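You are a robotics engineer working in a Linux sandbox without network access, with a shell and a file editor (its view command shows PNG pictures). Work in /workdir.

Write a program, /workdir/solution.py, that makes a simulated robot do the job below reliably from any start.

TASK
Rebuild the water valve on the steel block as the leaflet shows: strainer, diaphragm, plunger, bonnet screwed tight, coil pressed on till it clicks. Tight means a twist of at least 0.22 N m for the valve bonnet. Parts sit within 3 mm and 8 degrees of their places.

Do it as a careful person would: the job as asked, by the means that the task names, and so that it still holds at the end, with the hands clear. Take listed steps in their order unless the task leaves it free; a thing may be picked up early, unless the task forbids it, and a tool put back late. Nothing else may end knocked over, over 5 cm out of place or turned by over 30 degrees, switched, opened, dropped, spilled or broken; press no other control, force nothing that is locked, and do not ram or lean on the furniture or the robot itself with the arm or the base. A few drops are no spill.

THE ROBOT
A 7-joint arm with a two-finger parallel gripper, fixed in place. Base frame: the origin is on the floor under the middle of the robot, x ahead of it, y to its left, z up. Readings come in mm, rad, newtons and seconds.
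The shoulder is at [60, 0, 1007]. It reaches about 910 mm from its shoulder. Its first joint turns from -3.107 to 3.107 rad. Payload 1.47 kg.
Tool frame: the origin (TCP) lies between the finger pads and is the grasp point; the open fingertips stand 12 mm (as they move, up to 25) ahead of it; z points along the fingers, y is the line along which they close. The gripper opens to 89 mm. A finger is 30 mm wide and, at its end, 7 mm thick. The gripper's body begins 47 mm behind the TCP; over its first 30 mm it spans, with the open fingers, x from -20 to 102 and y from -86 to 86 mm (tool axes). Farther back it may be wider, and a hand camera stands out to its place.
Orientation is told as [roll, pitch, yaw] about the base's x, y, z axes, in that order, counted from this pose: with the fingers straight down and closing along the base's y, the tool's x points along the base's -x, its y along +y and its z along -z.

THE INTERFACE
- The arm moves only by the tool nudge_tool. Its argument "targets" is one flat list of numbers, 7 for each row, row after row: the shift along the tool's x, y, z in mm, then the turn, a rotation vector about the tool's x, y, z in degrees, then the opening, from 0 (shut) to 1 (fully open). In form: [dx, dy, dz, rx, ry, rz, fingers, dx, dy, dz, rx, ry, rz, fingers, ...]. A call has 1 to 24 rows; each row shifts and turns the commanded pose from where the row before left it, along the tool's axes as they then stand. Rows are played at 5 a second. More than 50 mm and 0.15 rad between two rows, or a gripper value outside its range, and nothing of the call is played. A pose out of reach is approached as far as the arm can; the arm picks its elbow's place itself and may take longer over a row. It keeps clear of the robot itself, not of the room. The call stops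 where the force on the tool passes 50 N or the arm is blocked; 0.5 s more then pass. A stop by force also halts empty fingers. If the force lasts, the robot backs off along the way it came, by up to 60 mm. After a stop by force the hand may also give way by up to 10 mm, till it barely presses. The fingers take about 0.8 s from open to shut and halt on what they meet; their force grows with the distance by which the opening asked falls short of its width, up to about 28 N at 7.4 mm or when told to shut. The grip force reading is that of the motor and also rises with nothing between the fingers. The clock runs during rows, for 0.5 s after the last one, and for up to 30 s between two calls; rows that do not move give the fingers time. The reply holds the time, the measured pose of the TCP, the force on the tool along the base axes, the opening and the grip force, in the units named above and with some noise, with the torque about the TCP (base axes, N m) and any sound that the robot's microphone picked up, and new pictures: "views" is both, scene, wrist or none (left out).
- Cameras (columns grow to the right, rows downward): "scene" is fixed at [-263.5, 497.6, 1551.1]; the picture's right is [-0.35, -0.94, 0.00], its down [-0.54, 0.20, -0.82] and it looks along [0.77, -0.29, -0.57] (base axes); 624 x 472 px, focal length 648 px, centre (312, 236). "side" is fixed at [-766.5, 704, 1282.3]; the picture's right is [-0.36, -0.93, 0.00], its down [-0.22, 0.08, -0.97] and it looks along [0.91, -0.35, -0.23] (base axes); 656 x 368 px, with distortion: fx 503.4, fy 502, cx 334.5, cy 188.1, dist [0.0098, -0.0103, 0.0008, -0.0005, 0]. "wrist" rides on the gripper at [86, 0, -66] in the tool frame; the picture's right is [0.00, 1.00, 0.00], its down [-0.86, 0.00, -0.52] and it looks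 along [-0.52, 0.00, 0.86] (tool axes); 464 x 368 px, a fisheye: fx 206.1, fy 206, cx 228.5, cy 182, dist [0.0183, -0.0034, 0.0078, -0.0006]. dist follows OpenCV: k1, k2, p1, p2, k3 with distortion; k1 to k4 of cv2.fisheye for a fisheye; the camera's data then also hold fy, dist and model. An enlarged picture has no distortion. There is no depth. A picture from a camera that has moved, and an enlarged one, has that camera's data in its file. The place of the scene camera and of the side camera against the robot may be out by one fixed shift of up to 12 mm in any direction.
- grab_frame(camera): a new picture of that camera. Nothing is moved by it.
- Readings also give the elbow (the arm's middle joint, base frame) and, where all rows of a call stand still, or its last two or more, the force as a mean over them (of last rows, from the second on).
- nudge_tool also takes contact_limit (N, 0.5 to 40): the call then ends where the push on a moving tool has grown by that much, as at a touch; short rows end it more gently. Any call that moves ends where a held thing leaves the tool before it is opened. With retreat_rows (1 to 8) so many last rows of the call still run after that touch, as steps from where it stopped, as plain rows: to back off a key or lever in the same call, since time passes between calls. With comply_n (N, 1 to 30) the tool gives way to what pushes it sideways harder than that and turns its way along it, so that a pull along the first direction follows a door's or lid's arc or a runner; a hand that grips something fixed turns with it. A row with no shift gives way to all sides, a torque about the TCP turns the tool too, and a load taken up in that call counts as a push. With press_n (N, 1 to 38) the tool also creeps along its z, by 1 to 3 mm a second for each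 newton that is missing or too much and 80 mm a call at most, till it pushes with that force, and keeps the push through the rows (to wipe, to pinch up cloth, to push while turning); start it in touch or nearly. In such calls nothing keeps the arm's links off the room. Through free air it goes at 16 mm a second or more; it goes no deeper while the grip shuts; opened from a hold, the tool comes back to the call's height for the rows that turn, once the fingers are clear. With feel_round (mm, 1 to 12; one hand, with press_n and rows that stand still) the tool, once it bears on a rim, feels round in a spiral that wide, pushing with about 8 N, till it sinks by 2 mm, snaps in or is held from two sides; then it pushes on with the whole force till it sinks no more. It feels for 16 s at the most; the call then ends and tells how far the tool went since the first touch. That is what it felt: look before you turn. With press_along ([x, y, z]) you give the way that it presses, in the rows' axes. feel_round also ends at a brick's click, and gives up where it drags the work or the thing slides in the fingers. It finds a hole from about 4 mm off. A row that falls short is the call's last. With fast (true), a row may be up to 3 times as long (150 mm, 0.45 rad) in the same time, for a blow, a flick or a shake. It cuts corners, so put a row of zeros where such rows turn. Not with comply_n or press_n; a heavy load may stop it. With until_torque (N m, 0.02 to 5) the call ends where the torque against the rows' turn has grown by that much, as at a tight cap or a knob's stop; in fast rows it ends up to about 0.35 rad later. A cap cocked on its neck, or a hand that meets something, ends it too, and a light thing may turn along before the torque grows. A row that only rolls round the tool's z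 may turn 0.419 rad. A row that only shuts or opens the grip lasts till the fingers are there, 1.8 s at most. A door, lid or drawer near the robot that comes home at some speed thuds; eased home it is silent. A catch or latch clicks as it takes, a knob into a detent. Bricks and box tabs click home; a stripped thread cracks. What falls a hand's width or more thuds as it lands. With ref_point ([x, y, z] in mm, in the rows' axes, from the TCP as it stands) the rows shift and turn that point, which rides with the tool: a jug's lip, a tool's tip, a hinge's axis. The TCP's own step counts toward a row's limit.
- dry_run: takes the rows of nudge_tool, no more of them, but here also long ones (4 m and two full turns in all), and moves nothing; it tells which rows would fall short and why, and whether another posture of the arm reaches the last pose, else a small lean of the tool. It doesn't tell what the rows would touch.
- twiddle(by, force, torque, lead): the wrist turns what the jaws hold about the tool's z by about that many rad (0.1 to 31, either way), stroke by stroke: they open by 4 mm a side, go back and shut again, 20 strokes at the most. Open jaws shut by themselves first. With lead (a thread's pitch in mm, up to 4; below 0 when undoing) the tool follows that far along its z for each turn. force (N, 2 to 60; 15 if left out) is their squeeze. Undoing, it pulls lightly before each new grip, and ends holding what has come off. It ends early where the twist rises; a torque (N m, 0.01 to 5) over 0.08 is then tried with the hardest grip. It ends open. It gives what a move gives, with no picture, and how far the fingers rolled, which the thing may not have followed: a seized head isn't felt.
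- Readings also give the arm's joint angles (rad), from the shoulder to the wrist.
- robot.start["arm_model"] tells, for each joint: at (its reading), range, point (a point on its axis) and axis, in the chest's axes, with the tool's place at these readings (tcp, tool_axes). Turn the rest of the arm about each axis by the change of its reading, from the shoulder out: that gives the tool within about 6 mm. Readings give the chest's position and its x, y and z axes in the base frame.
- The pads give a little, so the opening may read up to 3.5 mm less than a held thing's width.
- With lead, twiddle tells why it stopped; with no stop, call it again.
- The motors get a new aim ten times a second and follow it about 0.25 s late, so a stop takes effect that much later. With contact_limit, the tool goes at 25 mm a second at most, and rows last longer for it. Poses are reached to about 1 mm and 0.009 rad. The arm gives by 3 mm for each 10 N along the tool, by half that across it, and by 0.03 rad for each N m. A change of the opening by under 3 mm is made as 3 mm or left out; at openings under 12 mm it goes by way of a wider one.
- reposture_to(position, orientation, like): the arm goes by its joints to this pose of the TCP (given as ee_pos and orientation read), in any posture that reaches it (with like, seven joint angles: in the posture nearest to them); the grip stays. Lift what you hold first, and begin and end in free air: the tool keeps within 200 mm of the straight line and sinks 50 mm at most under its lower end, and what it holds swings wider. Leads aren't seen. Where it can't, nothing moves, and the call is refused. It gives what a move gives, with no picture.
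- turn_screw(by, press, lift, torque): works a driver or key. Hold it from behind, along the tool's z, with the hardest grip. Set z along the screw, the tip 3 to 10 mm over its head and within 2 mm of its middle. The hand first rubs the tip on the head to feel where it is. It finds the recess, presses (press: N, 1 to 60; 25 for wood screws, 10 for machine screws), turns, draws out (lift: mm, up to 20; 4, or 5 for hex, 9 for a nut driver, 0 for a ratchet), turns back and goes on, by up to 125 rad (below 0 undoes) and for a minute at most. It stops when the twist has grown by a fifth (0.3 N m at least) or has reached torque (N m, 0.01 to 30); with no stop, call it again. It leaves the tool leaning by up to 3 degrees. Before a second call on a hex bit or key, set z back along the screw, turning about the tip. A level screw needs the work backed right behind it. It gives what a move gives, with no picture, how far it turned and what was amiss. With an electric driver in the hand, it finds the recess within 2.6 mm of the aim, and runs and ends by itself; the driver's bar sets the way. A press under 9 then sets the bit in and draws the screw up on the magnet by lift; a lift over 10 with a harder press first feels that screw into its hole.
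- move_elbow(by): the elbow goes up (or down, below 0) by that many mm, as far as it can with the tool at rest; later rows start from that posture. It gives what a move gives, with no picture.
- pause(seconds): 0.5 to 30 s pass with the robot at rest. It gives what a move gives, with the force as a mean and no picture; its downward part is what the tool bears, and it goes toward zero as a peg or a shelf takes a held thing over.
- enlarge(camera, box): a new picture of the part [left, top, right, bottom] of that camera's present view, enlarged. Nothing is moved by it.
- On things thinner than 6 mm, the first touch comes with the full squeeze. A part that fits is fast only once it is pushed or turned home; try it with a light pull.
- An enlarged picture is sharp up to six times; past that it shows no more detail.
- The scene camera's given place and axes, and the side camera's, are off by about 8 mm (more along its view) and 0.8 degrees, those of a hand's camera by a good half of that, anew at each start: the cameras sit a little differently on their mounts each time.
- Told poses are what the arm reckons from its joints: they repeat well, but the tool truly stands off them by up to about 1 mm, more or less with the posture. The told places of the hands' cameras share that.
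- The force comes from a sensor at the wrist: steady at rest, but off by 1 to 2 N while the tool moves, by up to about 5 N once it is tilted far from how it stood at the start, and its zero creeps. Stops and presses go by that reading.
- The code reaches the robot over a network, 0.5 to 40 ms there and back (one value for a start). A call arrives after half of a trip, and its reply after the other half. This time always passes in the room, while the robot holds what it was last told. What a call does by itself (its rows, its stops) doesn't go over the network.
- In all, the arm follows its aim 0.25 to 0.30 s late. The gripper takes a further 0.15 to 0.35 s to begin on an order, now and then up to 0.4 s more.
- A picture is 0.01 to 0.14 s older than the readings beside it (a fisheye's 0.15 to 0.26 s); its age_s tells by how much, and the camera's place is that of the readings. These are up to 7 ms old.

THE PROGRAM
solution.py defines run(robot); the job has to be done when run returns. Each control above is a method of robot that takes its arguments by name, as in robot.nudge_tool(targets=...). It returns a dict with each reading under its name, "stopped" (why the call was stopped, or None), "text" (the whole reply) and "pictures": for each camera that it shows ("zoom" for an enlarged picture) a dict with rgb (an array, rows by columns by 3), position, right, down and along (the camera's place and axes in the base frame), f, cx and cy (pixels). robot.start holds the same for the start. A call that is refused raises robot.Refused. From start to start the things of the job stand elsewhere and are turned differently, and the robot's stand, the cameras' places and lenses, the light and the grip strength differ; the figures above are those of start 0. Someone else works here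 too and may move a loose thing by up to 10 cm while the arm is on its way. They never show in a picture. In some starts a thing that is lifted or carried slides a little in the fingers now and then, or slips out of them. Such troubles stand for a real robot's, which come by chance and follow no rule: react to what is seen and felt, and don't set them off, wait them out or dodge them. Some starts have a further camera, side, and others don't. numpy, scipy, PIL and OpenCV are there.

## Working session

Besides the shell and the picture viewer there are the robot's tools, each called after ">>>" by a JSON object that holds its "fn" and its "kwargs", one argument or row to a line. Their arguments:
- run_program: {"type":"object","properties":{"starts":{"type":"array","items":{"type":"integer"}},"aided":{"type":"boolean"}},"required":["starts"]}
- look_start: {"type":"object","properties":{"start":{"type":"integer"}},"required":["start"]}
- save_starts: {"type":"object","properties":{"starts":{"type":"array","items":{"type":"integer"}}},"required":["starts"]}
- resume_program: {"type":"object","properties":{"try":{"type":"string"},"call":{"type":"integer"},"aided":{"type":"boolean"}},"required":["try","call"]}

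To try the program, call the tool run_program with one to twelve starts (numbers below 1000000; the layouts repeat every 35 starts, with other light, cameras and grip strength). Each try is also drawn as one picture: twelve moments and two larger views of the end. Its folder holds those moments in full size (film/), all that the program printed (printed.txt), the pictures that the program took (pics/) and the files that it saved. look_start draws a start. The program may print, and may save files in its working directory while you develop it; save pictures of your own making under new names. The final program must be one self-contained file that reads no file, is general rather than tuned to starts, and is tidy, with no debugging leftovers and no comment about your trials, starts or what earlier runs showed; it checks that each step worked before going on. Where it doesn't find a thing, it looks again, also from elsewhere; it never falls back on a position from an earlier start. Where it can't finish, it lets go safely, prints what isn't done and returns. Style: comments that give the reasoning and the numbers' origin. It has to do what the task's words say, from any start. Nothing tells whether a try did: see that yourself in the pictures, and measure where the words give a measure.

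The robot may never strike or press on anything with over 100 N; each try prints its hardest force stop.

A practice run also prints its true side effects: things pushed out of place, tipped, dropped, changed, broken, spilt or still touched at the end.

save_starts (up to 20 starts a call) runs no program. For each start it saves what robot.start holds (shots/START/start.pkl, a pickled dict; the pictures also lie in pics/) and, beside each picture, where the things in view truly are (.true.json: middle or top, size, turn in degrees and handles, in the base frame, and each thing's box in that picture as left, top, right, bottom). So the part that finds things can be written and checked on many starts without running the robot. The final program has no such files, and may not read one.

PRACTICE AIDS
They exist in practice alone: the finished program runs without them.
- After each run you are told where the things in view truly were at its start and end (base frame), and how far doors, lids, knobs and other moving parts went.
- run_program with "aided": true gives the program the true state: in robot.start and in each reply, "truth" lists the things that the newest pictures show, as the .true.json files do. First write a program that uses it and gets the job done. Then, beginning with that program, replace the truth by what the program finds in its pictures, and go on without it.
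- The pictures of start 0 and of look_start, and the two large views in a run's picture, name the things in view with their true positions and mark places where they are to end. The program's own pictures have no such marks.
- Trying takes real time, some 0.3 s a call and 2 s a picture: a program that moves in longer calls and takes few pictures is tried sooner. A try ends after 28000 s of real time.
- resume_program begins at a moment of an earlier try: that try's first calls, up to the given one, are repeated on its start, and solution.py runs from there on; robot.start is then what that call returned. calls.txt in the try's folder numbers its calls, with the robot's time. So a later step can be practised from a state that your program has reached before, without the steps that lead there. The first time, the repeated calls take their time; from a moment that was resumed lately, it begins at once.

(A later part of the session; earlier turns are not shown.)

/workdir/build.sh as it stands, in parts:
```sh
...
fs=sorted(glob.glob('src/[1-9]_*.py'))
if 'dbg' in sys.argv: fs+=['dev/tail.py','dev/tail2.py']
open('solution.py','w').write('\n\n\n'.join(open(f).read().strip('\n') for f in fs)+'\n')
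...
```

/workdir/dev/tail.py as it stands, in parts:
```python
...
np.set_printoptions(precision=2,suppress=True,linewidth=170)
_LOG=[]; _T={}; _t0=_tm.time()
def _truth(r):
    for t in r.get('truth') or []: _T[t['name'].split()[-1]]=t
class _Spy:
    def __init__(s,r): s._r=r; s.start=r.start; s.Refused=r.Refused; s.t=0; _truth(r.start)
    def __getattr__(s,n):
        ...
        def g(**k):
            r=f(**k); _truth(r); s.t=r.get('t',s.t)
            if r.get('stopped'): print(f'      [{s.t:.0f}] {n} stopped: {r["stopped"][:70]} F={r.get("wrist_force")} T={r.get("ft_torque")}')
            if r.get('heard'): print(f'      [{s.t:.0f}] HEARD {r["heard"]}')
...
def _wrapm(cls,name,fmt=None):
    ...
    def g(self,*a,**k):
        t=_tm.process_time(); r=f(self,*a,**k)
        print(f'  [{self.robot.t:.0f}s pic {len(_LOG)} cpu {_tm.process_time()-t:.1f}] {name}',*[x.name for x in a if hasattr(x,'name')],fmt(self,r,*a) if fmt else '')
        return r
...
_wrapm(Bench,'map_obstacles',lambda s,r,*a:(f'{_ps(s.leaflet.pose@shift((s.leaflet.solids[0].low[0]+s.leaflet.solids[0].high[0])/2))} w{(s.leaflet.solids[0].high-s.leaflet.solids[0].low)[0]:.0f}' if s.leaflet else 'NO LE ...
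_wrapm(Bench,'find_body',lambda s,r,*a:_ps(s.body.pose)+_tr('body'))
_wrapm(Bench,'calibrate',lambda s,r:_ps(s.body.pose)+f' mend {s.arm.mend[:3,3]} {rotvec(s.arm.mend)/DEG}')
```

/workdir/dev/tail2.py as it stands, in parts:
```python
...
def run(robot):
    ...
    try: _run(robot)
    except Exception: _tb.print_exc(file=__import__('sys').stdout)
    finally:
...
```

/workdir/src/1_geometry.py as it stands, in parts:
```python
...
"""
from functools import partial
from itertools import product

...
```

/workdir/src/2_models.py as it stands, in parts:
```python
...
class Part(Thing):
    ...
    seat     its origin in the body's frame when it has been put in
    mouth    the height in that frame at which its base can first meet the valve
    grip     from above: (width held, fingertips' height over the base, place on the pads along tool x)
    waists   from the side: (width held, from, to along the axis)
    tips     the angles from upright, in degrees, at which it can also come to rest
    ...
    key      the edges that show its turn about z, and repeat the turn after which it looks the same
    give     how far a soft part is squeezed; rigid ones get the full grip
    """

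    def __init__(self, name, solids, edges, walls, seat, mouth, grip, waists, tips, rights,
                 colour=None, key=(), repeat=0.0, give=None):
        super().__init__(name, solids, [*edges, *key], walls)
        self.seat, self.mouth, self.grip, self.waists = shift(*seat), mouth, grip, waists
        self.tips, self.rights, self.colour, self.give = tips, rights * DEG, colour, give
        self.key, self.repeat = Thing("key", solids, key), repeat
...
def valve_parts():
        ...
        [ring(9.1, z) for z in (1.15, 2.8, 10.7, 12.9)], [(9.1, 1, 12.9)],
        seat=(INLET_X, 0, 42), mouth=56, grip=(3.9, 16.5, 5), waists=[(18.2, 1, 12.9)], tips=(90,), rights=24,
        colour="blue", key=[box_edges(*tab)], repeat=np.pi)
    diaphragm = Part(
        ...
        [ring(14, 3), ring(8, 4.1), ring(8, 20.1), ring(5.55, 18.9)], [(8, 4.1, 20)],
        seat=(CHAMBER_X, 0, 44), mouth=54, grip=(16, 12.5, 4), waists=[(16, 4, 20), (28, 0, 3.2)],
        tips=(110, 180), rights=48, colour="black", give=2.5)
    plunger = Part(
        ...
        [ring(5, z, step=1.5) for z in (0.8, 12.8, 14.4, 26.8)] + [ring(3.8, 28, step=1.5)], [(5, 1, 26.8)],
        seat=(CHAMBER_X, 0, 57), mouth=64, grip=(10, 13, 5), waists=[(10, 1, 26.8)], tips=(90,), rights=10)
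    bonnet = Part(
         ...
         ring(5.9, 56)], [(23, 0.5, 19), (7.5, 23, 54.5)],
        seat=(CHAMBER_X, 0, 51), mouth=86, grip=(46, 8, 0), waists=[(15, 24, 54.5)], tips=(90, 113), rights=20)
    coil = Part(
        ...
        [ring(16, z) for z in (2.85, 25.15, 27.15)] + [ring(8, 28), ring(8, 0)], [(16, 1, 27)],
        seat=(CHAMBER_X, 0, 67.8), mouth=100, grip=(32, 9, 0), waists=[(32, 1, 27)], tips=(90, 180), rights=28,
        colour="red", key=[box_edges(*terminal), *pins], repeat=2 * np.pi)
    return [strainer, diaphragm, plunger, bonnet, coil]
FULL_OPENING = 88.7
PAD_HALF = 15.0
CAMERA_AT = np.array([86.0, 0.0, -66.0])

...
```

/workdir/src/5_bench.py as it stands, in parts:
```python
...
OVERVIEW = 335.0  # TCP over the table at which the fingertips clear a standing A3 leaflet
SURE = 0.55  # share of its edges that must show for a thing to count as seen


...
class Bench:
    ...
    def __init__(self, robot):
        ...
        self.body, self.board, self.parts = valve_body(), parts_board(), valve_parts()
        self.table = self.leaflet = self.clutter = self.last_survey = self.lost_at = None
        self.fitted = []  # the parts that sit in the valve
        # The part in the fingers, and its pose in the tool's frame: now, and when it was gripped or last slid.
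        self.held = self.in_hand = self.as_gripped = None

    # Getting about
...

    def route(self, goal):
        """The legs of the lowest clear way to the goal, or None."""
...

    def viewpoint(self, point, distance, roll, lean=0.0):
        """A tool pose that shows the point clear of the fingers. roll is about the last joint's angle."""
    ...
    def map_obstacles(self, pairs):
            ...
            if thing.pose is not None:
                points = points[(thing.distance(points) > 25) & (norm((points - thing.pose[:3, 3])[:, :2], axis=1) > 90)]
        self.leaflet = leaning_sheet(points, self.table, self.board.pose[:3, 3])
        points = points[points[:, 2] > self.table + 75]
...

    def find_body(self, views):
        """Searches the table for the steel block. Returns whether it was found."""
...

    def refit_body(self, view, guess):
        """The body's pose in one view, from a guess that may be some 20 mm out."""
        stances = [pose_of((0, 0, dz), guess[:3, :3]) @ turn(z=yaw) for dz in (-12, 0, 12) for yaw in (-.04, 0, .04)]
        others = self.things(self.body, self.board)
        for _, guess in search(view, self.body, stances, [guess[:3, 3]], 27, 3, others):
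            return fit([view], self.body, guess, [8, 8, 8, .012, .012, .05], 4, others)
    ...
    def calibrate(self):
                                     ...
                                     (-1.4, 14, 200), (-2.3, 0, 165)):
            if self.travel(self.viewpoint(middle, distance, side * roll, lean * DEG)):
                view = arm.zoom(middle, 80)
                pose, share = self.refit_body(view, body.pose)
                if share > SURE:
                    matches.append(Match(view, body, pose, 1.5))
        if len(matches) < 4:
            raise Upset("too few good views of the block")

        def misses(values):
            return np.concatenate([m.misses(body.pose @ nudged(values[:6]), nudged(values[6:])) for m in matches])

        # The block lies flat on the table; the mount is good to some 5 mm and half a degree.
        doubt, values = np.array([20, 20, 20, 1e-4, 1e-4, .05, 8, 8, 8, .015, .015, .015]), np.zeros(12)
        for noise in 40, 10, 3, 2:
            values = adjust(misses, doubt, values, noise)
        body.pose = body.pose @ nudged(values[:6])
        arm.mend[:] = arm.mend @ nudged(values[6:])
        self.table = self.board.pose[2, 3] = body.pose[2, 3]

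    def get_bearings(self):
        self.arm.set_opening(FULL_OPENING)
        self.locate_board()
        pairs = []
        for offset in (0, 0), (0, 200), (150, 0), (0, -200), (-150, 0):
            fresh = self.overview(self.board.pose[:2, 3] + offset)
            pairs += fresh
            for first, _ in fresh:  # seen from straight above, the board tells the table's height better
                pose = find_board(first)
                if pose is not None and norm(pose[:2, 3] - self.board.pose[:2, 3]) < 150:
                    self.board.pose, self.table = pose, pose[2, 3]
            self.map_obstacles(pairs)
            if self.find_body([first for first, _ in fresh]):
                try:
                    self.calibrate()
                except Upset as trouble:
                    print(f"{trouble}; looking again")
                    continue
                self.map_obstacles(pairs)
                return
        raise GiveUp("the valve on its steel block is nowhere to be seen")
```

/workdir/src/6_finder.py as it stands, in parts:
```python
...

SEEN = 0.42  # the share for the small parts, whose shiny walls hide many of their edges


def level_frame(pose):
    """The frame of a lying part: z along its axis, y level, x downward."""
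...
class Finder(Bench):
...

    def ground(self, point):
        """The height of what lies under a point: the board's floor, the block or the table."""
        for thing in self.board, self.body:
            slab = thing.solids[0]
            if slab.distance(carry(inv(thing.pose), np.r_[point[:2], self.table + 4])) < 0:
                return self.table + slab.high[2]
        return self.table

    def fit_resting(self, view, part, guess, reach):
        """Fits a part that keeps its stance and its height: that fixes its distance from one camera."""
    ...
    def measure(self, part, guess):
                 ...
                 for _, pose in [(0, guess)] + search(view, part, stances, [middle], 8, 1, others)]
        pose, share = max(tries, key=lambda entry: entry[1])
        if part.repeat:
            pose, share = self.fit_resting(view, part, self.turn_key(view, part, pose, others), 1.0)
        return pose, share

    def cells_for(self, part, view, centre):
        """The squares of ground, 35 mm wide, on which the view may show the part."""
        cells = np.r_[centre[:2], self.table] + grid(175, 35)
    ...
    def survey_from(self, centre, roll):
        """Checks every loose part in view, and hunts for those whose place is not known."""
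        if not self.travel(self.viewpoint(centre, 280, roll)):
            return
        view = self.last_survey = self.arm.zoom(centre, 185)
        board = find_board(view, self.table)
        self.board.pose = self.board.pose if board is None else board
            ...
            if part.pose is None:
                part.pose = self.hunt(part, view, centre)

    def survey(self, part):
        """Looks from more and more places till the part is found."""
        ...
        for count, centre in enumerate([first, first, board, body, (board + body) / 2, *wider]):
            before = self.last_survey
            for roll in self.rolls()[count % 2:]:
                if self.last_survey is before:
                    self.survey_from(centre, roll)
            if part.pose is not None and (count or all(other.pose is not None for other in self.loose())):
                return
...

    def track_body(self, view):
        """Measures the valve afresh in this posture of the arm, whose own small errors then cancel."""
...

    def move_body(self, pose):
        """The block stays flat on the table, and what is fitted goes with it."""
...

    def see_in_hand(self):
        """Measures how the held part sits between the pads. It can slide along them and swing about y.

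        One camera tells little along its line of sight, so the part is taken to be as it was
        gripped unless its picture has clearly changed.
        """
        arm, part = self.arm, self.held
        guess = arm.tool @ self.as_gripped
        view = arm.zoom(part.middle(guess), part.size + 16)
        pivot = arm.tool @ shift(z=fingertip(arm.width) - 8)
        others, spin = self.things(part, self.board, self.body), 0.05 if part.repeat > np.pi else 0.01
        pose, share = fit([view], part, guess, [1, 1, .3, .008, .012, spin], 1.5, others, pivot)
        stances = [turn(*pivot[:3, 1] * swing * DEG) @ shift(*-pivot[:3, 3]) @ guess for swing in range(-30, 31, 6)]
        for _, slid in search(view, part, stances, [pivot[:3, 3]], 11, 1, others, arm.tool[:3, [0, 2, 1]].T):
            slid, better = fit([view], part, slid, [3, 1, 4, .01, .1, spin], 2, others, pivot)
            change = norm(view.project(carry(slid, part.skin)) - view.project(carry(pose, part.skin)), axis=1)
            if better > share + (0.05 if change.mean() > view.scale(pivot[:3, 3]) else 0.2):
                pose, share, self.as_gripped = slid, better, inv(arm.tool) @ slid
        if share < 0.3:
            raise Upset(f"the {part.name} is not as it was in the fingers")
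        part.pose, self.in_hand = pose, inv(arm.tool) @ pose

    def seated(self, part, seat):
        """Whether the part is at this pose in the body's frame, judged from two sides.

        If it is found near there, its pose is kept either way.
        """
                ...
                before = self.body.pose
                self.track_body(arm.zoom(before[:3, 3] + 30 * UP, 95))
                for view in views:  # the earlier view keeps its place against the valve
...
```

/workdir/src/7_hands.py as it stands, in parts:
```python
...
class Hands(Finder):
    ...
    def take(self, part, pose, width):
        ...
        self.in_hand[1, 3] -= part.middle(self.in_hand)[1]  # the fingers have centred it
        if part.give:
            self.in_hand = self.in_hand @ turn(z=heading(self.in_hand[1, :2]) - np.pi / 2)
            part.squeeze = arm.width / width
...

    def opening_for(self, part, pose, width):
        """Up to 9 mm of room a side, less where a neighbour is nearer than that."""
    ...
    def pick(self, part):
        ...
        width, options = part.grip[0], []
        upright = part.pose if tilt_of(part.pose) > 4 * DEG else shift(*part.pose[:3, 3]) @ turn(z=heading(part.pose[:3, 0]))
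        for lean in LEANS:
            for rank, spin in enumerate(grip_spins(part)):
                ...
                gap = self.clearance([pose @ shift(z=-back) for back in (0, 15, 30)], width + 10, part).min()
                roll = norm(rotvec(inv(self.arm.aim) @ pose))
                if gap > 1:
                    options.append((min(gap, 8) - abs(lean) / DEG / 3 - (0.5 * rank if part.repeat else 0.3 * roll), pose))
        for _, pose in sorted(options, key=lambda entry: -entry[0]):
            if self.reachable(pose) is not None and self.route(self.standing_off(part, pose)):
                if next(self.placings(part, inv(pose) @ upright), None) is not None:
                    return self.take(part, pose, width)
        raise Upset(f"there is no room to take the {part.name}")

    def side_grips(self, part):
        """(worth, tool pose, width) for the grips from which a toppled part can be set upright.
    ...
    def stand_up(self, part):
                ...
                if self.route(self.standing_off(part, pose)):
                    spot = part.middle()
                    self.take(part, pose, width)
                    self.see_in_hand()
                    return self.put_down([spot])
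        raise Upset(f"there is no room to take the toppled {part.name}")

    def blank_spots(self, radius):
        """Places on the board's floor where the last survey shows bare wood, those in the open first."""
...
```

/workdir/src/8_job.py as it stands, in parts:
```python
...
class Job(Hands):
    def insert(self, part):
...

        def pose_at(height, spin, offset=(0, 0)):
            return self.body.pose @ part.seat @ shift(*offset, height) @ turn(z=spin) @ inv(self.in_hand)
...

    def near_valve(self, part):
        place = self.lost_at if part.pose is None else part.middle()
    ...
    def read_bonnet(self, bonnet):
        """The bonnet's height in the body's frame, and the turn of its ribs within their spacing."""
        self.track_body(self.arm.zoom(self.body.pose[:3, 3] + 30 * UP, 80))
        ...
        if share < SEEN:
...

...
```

```bash
cd /workdir/dev; cat > e1.py <<'E'
from ed import *
# ---- models
sub('2_models.py','''    give     how far a soft part is squeezed; rigid ones get the full grip
''','''    soft     whether it flattens in the grip (to a little over half its width) and springs back
''')
sub('2_models.py','colour=None, key=(), repeat=0.0, give=None):','colour=None, key=(), repeat=0.0, soft=False):')
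sub('2_models.py','self.tips, self.rights, self.colour, self.give = tips, rights * DEG, colour, give','self.tips, self.rights, self.colour, self.soft = tips, rights * DEG, colour, soft')
sub('2_models.py','colour="black", give=2.5)','colour="black", soft=True)')
sub('2_models.py','''    mouth    the height in that frame at which its base can first meet the valve
''','''    mouth    the height in that frame at which its base can first meet the valve
    rim      the lowest height in that frame at which its base can be caught on a rim
''')
sub('2_models.py','seat, mouth, grip, waists, tips, rights,\n','seat, mouth, rim, grip, waists, tips, rights,\n')
sub('2_models.py','self.seat, self.mouth, self.grip, self.waists = shift(*seat), mouth, grip, waists','self.seat, self.mouth, self.rim, self.grip, self.waists = shift(*seat), mouth, rim, grip, waists')
sub('2_models.py','''seat=(INLET_X, 0, 42), mouth=56, grip=(3.9, 16.5, 5), waists=[(18.2, 1, 12.9)], tips=(90,), rights=24,
        colour="blue",''','''seat=(INLET_X, 0, 42), mouth=56, rim=51, grip=(3.9, 16.5, 5), waists=[(18.2, 1, 12.9)],
        tips=(90,), rights=24, colour="blue",''')
sub('2_models.py','mouth=54, grip','mouth=54, rim=51, grip')
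sub('2_models.py','mouth=64, grip=(10, 13, 5), waists=[(10, 1, 26.8)], tips','mouth=64, rim=63, grip=(10, 13, 5), waists=[(10, 1, 26.8)],\n        tips')
sub('2_models.py','mouth=86, grip=(46, 8, 0), waists=[(15, 24, 54.5)], tips','mouth=86, rim=54, grip=(46, 8, 0), waists=[(15, 24, 54.5)],\n        tips')
sub('2_models.py','''mouth=100, grip=(32, 9, 0), waists=[(32, 1, 27)], tips=(90, 180), rights=28,
        colour="red",''','''mouth=100, rim=75, grip=(32, 9, 0), waists=[(32, 1, 27)],
        tips=(90, 180), rights=28, colour="red",''')

# ---- bench
sub('5_bench.py','''SURE = 0.55  # share of its edges that must show for a thing to count as seen
''','''SURE = 0.55  # share of its edges that must show for a thing to count as found: chance gives up to a third
SEEN = 0.42  # the share for a thing that is partly hidden, or whose shiny walls drown its edges
''')
sub('6_finder.py','''SEEN = 0.42  # the share for the small parts, whose shiny walls hide many of their edges


''','')
sub('5_bench.py','''        self.fitted = []  # the parts that sit in the valve
        # The part in the fingers, and its pose in the tool's frame: now, and when it was gripped or last slid.
        self.held = self.in_hand = self.as_gripped = None
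''','''        self.fitted, self.valve_lost = [], False  # the parts that sit in the valve; whether it has gone
        # The part in the fingers, and its pose in the tool's frame: now, and when it was gripped or last slid.
        self.held = self.in_hand = self.as_gripped = self.taken_from = None
''')
sub('5_bench.py','self.table = self.leaflet = self.clutter = self.last_survey = self.lost_at = None','self.table = self.leaflet = self.clutter = self.lost_at = None')
block('5_bench.py','    def route(self, goal):','    def viewpoint(','''    def load(self):
        return carry(self.in_hand, self.held.skin) if self.held else np.zeros((0, 3))

    def headroom(self, pose):
        """How far the hand and its load are above the tallest of the things that may be pushed into their way."""
        tops = [self.table + part.height + BOARD_FLOOR for part in self.parts if part is not self.held]
        tops += [carry(part.pose, part.skin)[:, 2].max() for part in self.fitted]
        return carry(pose, np.vstack([hand_skin(self.arm.width), self.load()]))[:, 2].min() - max(tops)

    def route(self, goal):
        """The legs of the lowest clear way to the goal (up, across, down), or None. Low, as a part may drop."""
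        start, opening, load = self.arm.aim, self.arm.width, self.load()
        here, there = self.clearance([start, goal], opening, load=load)
        if there < 2 or self.reachable(goal) is None:
            return None
        margin, rooms = min(15, here - 1, there - 1), (self.headroom(start), self.headroom(goal))
        near = norm((goal - start)[:2, 3]) < 20 and norm(rotvec(inv(start) @ goal)) < 0.4
        for level in [min(rooms)] * near + [5, 20, max(*rooms, 35), 70, 130, OVERVIEW - 95]:
            raised = [self.drawn_in(shift(z=level - room) @ pose) if level > room + 0.5 else pose
                      for pose, room in zip((start, goal), rooms)]
            stops = [start, *raised, goal]
            for long_way in False, True:
                legs = [between(stops[i], stops[i + 1], long_way=long_way and i == 1) for i in range(3)]
                fine = [between(stops[i], stops[i + 1], 12, 0.1, long_way and i == 1) for i in range(3)]
                if self.passable(sum(legs, [])):
                    if self.clearance(sum(fine, []), opening, load=load).min() > margin:
                        return legs
                    break
        return None

    def travel(self, goal):
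        """Goes to the goal. Returns False, unmoved, if there is no clear way."""
        arm, legs = self.arm, self.route(goal)
        if legs is None:
            return False
        for leg in legs:
            if leg is legs[2] and self.headroom(goal) < -1 and leg[-1][2, 3] < arm.aim[2, 3] - 1:
                if arm.feel(goal, force=8, step=5):
                    raise Upset("the hand met something on its way down")
                arm.move([goal])
            elif not np.allclose(leg[-1], arm.aim, atol=0.06) or norm(rotvec(inv(arm.aim) @ leg[-1])) > 0.001:
                arm.move(leg)
        return True

''')
block('5_bench.py','    def find_body(self, views):','    def refit_body(','''    def lookouts(self, point):
        """Overviews from over the point, and then from further round it."""
        for offset in (0, 0), (0, 200), (150, 0), (0, -200), (-150, 0):
            yield self.overview(point[:2] + offset)

    def find_body(self, views):
        """Searches the table for the steel block and checks the best finds from above. Returns its pose or None."""
        stances, found = [turn(z=yaw) for yaw in circle(48)[:24]], []
        for view in views:
            cells = np.r_[view.eye[:2], self.table] + grid(490, 140)
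            cells = cells[view.inside(view.project(cells), 20)]
            cells = cells[norm(cells - self.arm.joints.shoulder, axis=1) < 950]
            for _, guess in search(view, self.body, stances, cells, 70, 7)[:3]:
                for flip in 0, np.pi:  # the block alone looks the same both ways round
                    found.append(fit([view], self.body, guess @ turn(z=flip), [8, 8, 12, .01, .01, .08], 8))
        for guess, _ in sorted(found, key=lambda entry: -entry[1])[:4]:
            height = self.arm.tool[2, 3] + 66 - guess[2, 3]
            if self.travel(self.viewpoint(guess[:3, 3], height, self.rolls()[0])):
                view = self.arm.zoom(guess[:3, 3], 130)
                pose, share = max((self.refit_body(view, guess @ turn(z=flip)) for flip in (0, np.pi)),
                                  key=lambda entry: entry[1])
                if share > SURE:
                    return shift(*pose[:3, 3]) @ turn(z=heading(pose[:3, 0]))
        return None

''')
sub('5_bench.py','''        others = self.things(self.body, self.board)
        for _, guess in search(view, self.body, stances''','''        others = self.things(self.body, self.board, *self.fitted)
        for _, guess in search(view, self.body, stances''')
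block('5_bench.py','            if self.travel(self.viewpoint(middle, distance, side','        def misses(values):','''            if self.travel(self.viewpoint(middle, distance, side * roll, lean * DEG)):
                view = arm.zoom(middle, 80)
                pose, share = self.refit_body(view, body.pose)
                if share < SEEN:
                    raise Upset("the valve is not where it was")
                matches.append(Match(view, body, pose, 1.5))
        if len(matches) < 4:
            raise Upset("there are too few clear views of the valve")

''')
block('5_bench.py','        def misses(values):',None,'''        def misses(values):
            return [match.misses(body.pose @ nudged(values[:6]), nudged(values[6:])) for match in matches]

        # The block lies flat on the table; the mount is good to some 8 mm and half a degree.
        doubt, values = np.array([20, 20, 20, 1e-4, 1e-4, .05, 8, 8, 8, .015, .015, .015]), np.zeros(12)
        for noise in 40, 10, 3, 2:
            values = adjust(lambda v: np.concatenate(misses(v)), doubt, values, noise)
        # The arm's own error leaves up to 1 mm between the views; twice that means that the block was moved.
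        if any(np.percentile(np.abs(px), 75) > 2 * m.view.scale(middle) for px, m in zip(misses(values), matches)):
            raise Upset("the views of the valve do not agree")
        body.pose = body.pose @ nudged(values[:6])
        arm.mend[:] = arm.mend @ nudged(values[6:])
        self.table = self.board.pose[2, 3] = body.pose[2, 3]

    def get_bearings(self):
        self.arm.set_opening(FULL_OPENING)
        if self.board.pose is None:
            self.locate_board()
        pairs, self.body.pose = [], None
        for fresh in self.lookouts(self.board.pose[:3, 3]):
            pairs += fresh
            for first, _ in fresh:  # seen from straight above, the board tells the table's height better
                pose = find_board(first)
                if pose is not None and norm(pose[:2, 3] - self.board.pose[:2, 3]) < 150:
                    self.board.pose, self.table = pose, pose[2, 3]
            self.map_obstacles(pairs)
            self.body.pose = self.find_body([first for first, _ in fresh])
            if self.body.pose is not None:
                self.calibrate()
                return self.map_obstacles(pairs)
        raise GiveUp("the valve on its steel block is nowhere to be seen")
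''')
sub('5_bench.py','''                points = points[(thing.distance(points) > 25) & (norm((points - thing.pose[:3, 3])[:, :2], axis=1) > 90)]
''','''                aside = norm((points - thing.pose[:3, 3])[:, :2], axis=1)
                points = points[(thing.distance(points) > 25) & (aside > 90)]
''')

# ---- finder
block('6_finder.py','    def ground(self, point):','    def fit_resting(','''    def ground(self, point):
        """The height of what lies under a point: the board's floor, the valve's foot, the block or the table."""
        for thing, slab in (self.board, 0), (self.body, 1), (self.body, 0):
            box, (x, y, _) = thing.solids[slab], carry(inv(thing.pose), point)
            if box.low[0] < x < box.high[0] and box.low[1] < y < box.high[1]:
                return self.table + box.high[2]
        return self.table

''')
sub('6_finder.py','''        if not self.travel(self.viewpoint(centre, 280, roll)):
            return
        view = self.last_survey = self.arm.zoom(centre, 185)
''','''        if not self.travel(self.viewpoint(centre, 280, roll)):
            return False
        view = self.arm.zoom(centre, 185)
''')
sub('6_finder.py','''                part.pose = self.hunt(part, view, centre)
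''','''                part.pose = self.hunt(part, view, centre)
        return True
''')
sub('6_finder.py','''            before = self.last_survey
            for roll in self.rolls()[count % 2:]:
                if self.last_survey is before:
                    self.survey_from(centre, roll)
''','''            for roll in self.rolls()[count % 2:]:
                if self.survey_from(centre, roll):
                    break
''')
sub('6_finder.py','''        """Checks every loose part in view, and hunts for those whose place is not known."""''','''        """Checks every loose part in view and hunts for the missing ones. Returns False if it cannot look."""''')
block('6_finder.py','    def track_body(self, view):','    def move_body(','''    def track_body(self, radius=80):
        """Measures the valve afresh in this posture of the arm, whose own small errors then cancel."""
        view, others = self.arm.zoom(self.body.pose[:3, 3] + 30 * UP, radius), self.things(self.body, self.board)
        pose, share = fit([view], self.body, self.body.pose, [1.5, 1.5, .3, 0, 0, .01], 2.5, others)
        if share < SURE:
            moved, better = self.refit_body(view, self.body.pose)
            if better > share + 0.1:
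                # Sliding it along the line of sight onto the table takes out what one view cannot tell.
                ray = moved[:3, 3] - view.eye
                moved = shift(*ray * (self.table - moved[2, 3]) / ray[2]) @ moved
                pose, share = fit([view], self.body, moved, [1.5, 1.5, .3, .005, .005, .01], 2.5, others)
        if share < SEEN:
            self.valve_lost = True
            raise Upset("the valve is not where it was")
        self.move_body(pose)

    def refind_body(self):
        for fresh in self.lookouts(self.body.pose[:3, 3]):
            pose = self.find_body([first for first, _ in fresh])
            if pose is not None:
                self.valve_lost = False
                self.move_body(pose)
                return self.track_body(130)
        raise GiveUp("the valve on its steel block is nowhere to be seen")

''')
block('6_finder.py','    def see_in_hand(self):','    def seated(','''    def see_in_hand(self):
        """Measures how the held part sits between the pads.

        One camera tells little along its line of sight. So the part is taken to be as it was gripped,
        unless its picture has clearly changed as it would by sliding down the pads and swinging about y.
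        """
        arm, part = self.arm, self.held
        guess = arm.tool @ self.as_gripped
        view = arm.zoom(part.middle(guess), part.size + 16)
        across = unit(np.cross(arm.tool[:3, 1], -UP))
        down = np.cross(across, arm.tool[:3, 1])
        pads = pose_of(carry(arm.tool, (fingertip(arm.width) - 8) * UP), np.c_[across, arm.tool[:3, 1], down])
        others, spin = self.things(part, self.board, self.body), 0.05 if part.repeat > np.pi else 0.01
        pose, share = fit([view], part, guess, [.6, 1, .3, .008, .012, spin], 1.5, others, pads)
        stances = [turn(*pads[:3, 1] * swing * DEG) @ shift(*-pads[:3, 3]) @ guess for swing in range(-28, 29, 4)]
        plane = np.array([0.15 * across, down, pads[:3, 1]])  # 2 mm up to 18 mm down, and 1.5 mm across
        for _, slid in search(view, part, stances, [pads[:3, 3] + 8 * down], 10.5, 1, others, plane):
            slid, better = fit([view], part, slid, [.4, 1, 2, .008, .05, spin], 1.5, others, pads)
            change = norm(view.project(carry(slid, part.skin)) - view.project(carry(pose, part.skin)), axis=1)
            if better > share + 0.08 and change.mean() > view.scale(pads[:3, 3]):
                pose, share, self.as_gripped = slid, better, inv(arm.tool) @ slid
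        if share < 0.3 or arm.width < EMPTY:
            raise Upset(f"the {part.name} is not as it was in the fingers")
        part.pose, self.in_hand = pose, inv(arm.tool) @ pose

''')
sub('6_finder.py','self.track_body(arm.zoom(before[:3, 3] + 30 * UP, 95))','self.track_body(95)')
sub('2_models.py','PAD_HALF = 15.0\n','EMPTY = 1.2  # shut fingers with nothing between them read less than this\nPAD_HALF = 15.0\n')

# ---- hands
block('7_hands.py','        if part.give:\n            self.in_hand','    def opening_for(','''        if part.soft:  # it flattens along the tool's y, so its own y is taken to lie that way
            self.in_hand = self.in_hand @ turn(z=heading(self.in_hand[1, :2]) - np.pi / 2)
            part.squeeze = arm.width / width
        self.as_gripped, self.taken_from = self.in_hand, part.middle()
        self.lift()

    def shut_on(self, part, width):
        """The full grip: in a lighter one, a part that touches a rim swings round unfelt."""
        self.arm.set_opening(0)
        # The pads' give hides up to 3.5 mm of the width.
        if not max(0.35 * width if part.soft else width - 4.5, EMPTY) < self.arm.width < width + 2:
            raise Upset(f"the fingers did not get the {part.name}")

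''')
sub('7_hands.py','''                    spot = part.middle()
                    self.take(part, pose, width)
                    self.see_in_hand()
                    return self.put_down([spot])
''','''                    self.take(part, pose, width)
                    self.see_in_hand()
                    return self.put_down()
''')
block('7_hands.py','    def blank_spots(',None,'''    def free_spots(self):
        """Where the held part came from, unless that was the valve, and the most open places on the board."""
        spots = [self.taken_from] if self.body.distance(self.taken_from) > 15 else []
        floor = grid(70, 10)
        floor = carry(self.board.pose, floor[np.abs(floor[:, 1]) < 40] + (BOARD_FLOOR + 10) * UP)
        room = np.min([thing.distance(floor) for thing in self.things(self.held, self.board)], axis=0)
        for spot in floor[np.argsort(-room)]:
            if len(spots) < 8 and all(norm((spot - other)[:2]) > 25 for other in spots):
                spots.append(spot)
        return spots

    def put_down(self):
        """Sets the held part on a free spot, as upright as the hand can tilt, and lets go."""
        arm, part, spots = self.arm, self.held, self.free_spots()
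        slant = np.arctan2(self.in_hand[0, 2], -self.in_hand[2, 2])  # the tilt of the hand that rights it
        opening = arm.width / part.squeeze + 13
        for most in STEEPEST, STEEPEST - 5 * DEG, STEEPEST - 12 * DEG, 0:
            options = []
            for (rank, spot), yaw in product(enumerate(spots), circle(12)):
                axes = turn(z=yaw) @ pose_of((0, 0, 0), FINGERS_DOWN) @ turn(y=np.clip(slant, -most, most))
                pose = shift(*spot[:2], self.ground(spot)) @ part.resting(axes @ self.in_hand) @ inv(self.in_hand)
                way = [shift(z=10) @ pose @ shift(z=-back) for back in (0, 30, 60)]
                gap = min(self.clearance(way, opening).min(),
                          self.distance(carry(way[0] @ self.in_hand, part.skin)).min())
                if gap > 6 and self.clearance([pose], opening)[0] > 0.8:
                    options.append((norm(rotvec(inv(arm.aim) @ pose)) + 0.3 * rank, pose))
            for _, pose in sorted(options, key=lambda entry: entry[0]):
                if all(self.reachable(pose @ shift(z=-back)) is not None for back in (0, 60)):
                    if self.travel(shift(z=20) @ pose):
                        arm.feel(*[arm.corrected(shift(z=z) @ pose) for z in (6, -4)], force=3, step=1.5)
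                        self.let_go()
                        self.lost_at = part.middle()
                        part.pose = shift(*self.lost_at[:2], self.ground(self.lost_at)) @ part.stances(0)[0]
                        return
        raise Upset(f"there is no room to put the {part.name} down")
''')
sub('7_hands.py','''        upright = part.pose if tilt_of(part.pose) > 4 * DEG else shift(*part.pose[:3, 3]) @ turn(z=heading(part.pose[:3, 0]))
''','''        upright = shift(*part.pose[:3, 3]) @ turn(z=heading(part.pose[:3, 0]))
        upright = part.pose if tilt_of(part.pose) > 4 * DEG else upright
''')
sub('7_hands.py','''                roll = norm(rotvec(inv(self.arm.aim) @ pose))
                if gap > 1:
                    options.append((min(gap, 8) - abs(lean) / DEG / 3 - (0.5 * rank if part.repeat else 0.3 * roll), pose))
''','''                detour = 0.5 * rank if part.repeat else 0.3 * norm(rotvec(inv(self.arm.aim) @ pose))
                if gap > 1:
                    options.append((min(gap, 8) - abs(lean) / DEG / 3 - detour, pose))
''')

# ---- job
block('8_job.py','        def pose_at(height, spin, offset','    def near_valve(','''        def pose_at(height, spin):
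            return self.body.pose @ part.seat @ shift(z=height) @ turn(z=spin) @ inv(self.in_hand)

        def off_seat():
            return inv(self.body.pose @ part.seat) @ arm.tool @ self.in_hand

        self.see_in_hand()
        spin = next((s for s in self.placings(part, self.in_hand) if self.travel(pose_at(rise, s))), None)
        if spin is None:
            raise Upset(f"there is no clear way to the valve with the {part.name}")
        # The seats forgive about 1 mm. A part that catches although it seems in line is tried a little
        # to each side: first along the tool's x, in which the camera is least sure.
        for offset in (0, 0), (0, 0), (1.3, 0), (-1.3, 0), (0, 1.1), (0, -1.1):
            for _ in range(3):
                self.see_in_hand()
                self.track_body()
                off = off_seat()
                if norm(off[:2, 3]) < 3 and tilt_of(off) < 2 * DEG and off[2, 3] > rise - HOVER + 3:
                    break
                if not self.travel(pose_at(rise, spin)):
                    raise Upset(f"there is no clear way to line the {part.name} up")
            if self.clearance([pose_at(0, spin)], arm.width)[0] < 0:
                raise Upset(f"the {part.name} has slid too far in the fingers")
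            aside = shift(*arm.tool[:2, :2] @ offset)
            arm.feel(*[aside @ arm.corrected(pose_at(height, spin)) for height in (rise - HOVER + 2, -3)], force=4)
            if off_seat()[2, 3] < (part.rim - part.seat[2, 3]) / 2:
                return self.let_go()
            self.lift()
        raise Upset(f"the {part.name} does not go in")

    def install(self, part):
        """Fetches a part, puts it in and makes sure that it is there."""
        if part in self.fitted:
            return
        if not (self.near_valve(part) and self.seated(part, part.seat)):
            if part.pose is None or not self.near_valve(part):
                self.survey(part)
            for _ in range(3):
                if tilt_of(part.pose) > 35 * DEG:
                    self.stand_up(part)
                    self.survey(part)
            if tilt_of(part.pose) > 35 * DEG:
                raise Upset(f"the {part.name} does not stay upright")
            self.pick(part)
            self.arm.heard = ""
            self.insert(part)
            if not self.seated(part, part.seat):
                raise Upset(f"the {part.name} does not sit right")
        self.fitted.append(part)
        self.lost_at = None

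''')
sub('8_job.py','''        self.track_body(self.arm.zoom(self.body.pose[:3, 3] + 30 * UP, 80))
        view''','''        self.track_body()
        view''')
sub('8_job.py','''        bonnet.pose, share = max(tries, key=lambda entry: entry[1])
        if share < SEEN:
            raise Upset("the bonnet does not sit square on the valve")
''','''        pose, share = max(tries, key=lambda entry: entry[1])
        if share < SEEN:
            if bonnet.pose[2, 3] > self.table + bonnet.seat[2, 3] - 1:  # the thread has not taken: put it on anew
                self.fitted.remove(bonnet)
            raise Upset("the bonnet does not sit square on the valve")
        bonnet.pose = pose
''')
sub('8_job.py','''        arm, width, grips = self.arm, bonnet.grip[0], self.arc(bonnet)
''','''        self.install(bonnet)
        arm, width, grips = self.arm, bonnet.grip[0], self.arc(bonnet)
''')
sub('8_job.py','self.track_body(arm.zoom(before[:3, 3] + 30 * UP, 80))','self.track_body()')
block('8_job.py','    def check_result(self):',None,'''    def check_result(self):
        """A last look at the two parts that still show."""
        strainer, coil = self.parts[0], self.parts[-1]
        self.install(strainer)
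        if not self.seated(strainer, strainer.seat):
            self.fitted.remove(strainer)
            raise Upset("the strainer does not sit right")
        known = coil.pose
        if not self.seated(coil, shift(CHAMBER_X, 0, CLICKED_AT)):
            coil.pose = known
            raise Upset("the coil does not sit right")

    def stand_clear(self):
        self.arm.set_opening(self.arm.width + 14)
        self.arm.move(between(self.arm.aim, self.drawn_in(self.arm.aim @ shift(z=-50)), 10))

    def recover(self):
        """Ends with the hand empty and clear, and with the valve's place known."""
        arm, part = self.arm, self.held
        if part and arm.width < EMPTY:
            self.lost_at = arm.tool[:3, 3]
            self.held, part.squeeze, part.pose = None, 1.0, None
        if self.held:
            self.lift()
        else:
            self.stand_clear()
        if self.valve_lost:
            self.refind_body()
        if self.held:
            with suppress(Upset):  # unseen, it still goes down by feel
                self.see_in_hand()
            self.put_down()

    def rebuild(self):
        strainer, diaphragm, plunger, bonnet, coil = self.parts
        self.to_do = [("find the valve and the parts", self.get_bearings)]
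        self.to_do += [(f"fit the {part.name}", partial(self.install, part)) for part in self.parts[:4]]
        self.to_do += [("screw the bonnet tight", partial(self.screw_down, bonnet)),
                       ("fit the coil", partial(self.install, coil)),
                       ("press the coil home", partial(self.press_home, coil)),
                       ("check the result", self.check_result),
                       ("take the hand away", self.stand_clear)]
        while self.to_do:
            name, step = self.to_do[0]
            for attempt in range(ATTEMPTS):
                try:
                    if attempt:
                        self.recover()
                    step()
                    break
                except (Upset, self.robot.Refused) as trouble:
                    print(f"{name}: {trouble}")
            else:
                raise GiveUp(f"{ATTEMPTS} attempts to {name} failed")
            self.to_do.pop(0)

    def let_go_safely(self):
        """Sets down what is held, if need be on whatever lies below, and stands clear."""
        self.valve_lost = False
        with suppress(Upset, self.robot.Refused):
            return self.recover()
        with suppress(Upset, self.robot.Refused):
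            if self.held:
                self.arm.feel(shift(z=self.table + 20 - self.arm.aim[2, 3]) @ self.arm.aim, force=4)
                self.let_go()


def run(robot):
    job = Job(robot)
    try:
        job.rebuild()
        print("The valve is rebuilt.")
    except GiveUp as reason:
        job.let_go_safely()
        print(f"Stopped: {reason}. Not done: {', '.join(name for name, _ in job.to_do)}.")
''')
sub('1_geometry.py','from functools import partial\n','from contextlib import suppress\nfrom functools import partial\n')
E
python3 e1.py; cd ..; python3 - <<'E'
s=open('dev/tail.py').read()
s=s.replace("_LOG=[];","import builtins as _bi\n_DF=open('dbg.txt','w') if __name__!='solution' or not __import__('os').path.exists('src') else None\ndef print(*a,**k):\n    _bi.print(*a,file=_DF,flush=True)\n    if not str(a[0]).startswith(' '): _bi.print(*a)\n_LOG=[];",1)
s=s.replace("_tb.print_exc(file=__import__('sys').stdout)","print(_tb.format_exc())")
s=s.replace("_wrapm(Bench,'find_body',lambda s,r,*a:_ps(s.body.pose)+_tr('body'))","_wrapm(Bench,'find_body',lambda s,r,*a:_ps(r)+_tr('body'))")
s=s.replace("        t=_tm.process_time(); r=f(self,*a,**k)\n","        t=_tm.process_time(); r=f(self,*a,**k)\n")
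s=s.replace("""            r=f(**k); _truth(r); s.t=r.get('t',s.t)
""","""            r=f(**k); _old=dict(_T); _truth(r); s.t=r.get('t',s.t)
            for _n,_t in _T.items():
                _o=_old.get(_n); _h=_J.held.name if _J.held else ''
                if _o and _n!=_h and _n!=_last[0] and norm(np.subtract(_o['centre'],_t['centre']))>4: print(f'MOVED [{s.t:.0f}] {_n} {_o["centre"]} -> {_t["centre"]} t{_t.get("tilt")} tcp {r.get("ee_pos")}')
            if r.get('truth'): _last[0]=_J.held.name if _J.held else ''
""")
s=s.replace("class _Spy:","_last=['']\nclass _Spy:")
open('dev/tail.py','w').write(s)
E
./build.sh dbg; ls; awk 'length>120' solution.py | head -5 | cut -c1-100
```

```text
build.sh
dev
pics
runs
shots
solution.py
src
start0
tab.py
v
                if _o and _n!=_h and _n!=_last[0] and norm(np.subtract(_o['centre'],_t['centre']))>4
            if r.get('stopped'): print(f'      [{s.t:.0f}] {n} stopped: {r["stopped"][:70]} F={r.get
    _LOG.append(dict(pic=pic,tool=self.tool.copy(),width=self.width,mend=self.mend.copy(),truth=dict
    if i is not None: _LOG[i]['fits'].append(dict(name=thing.name,guess=guess,pose=pose,share=share,
    if abs(q-self.angles).max()>.25 or norm(gap[:3,3])>1.5 or norm(rotvec(gap))>.012: print('      m
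```

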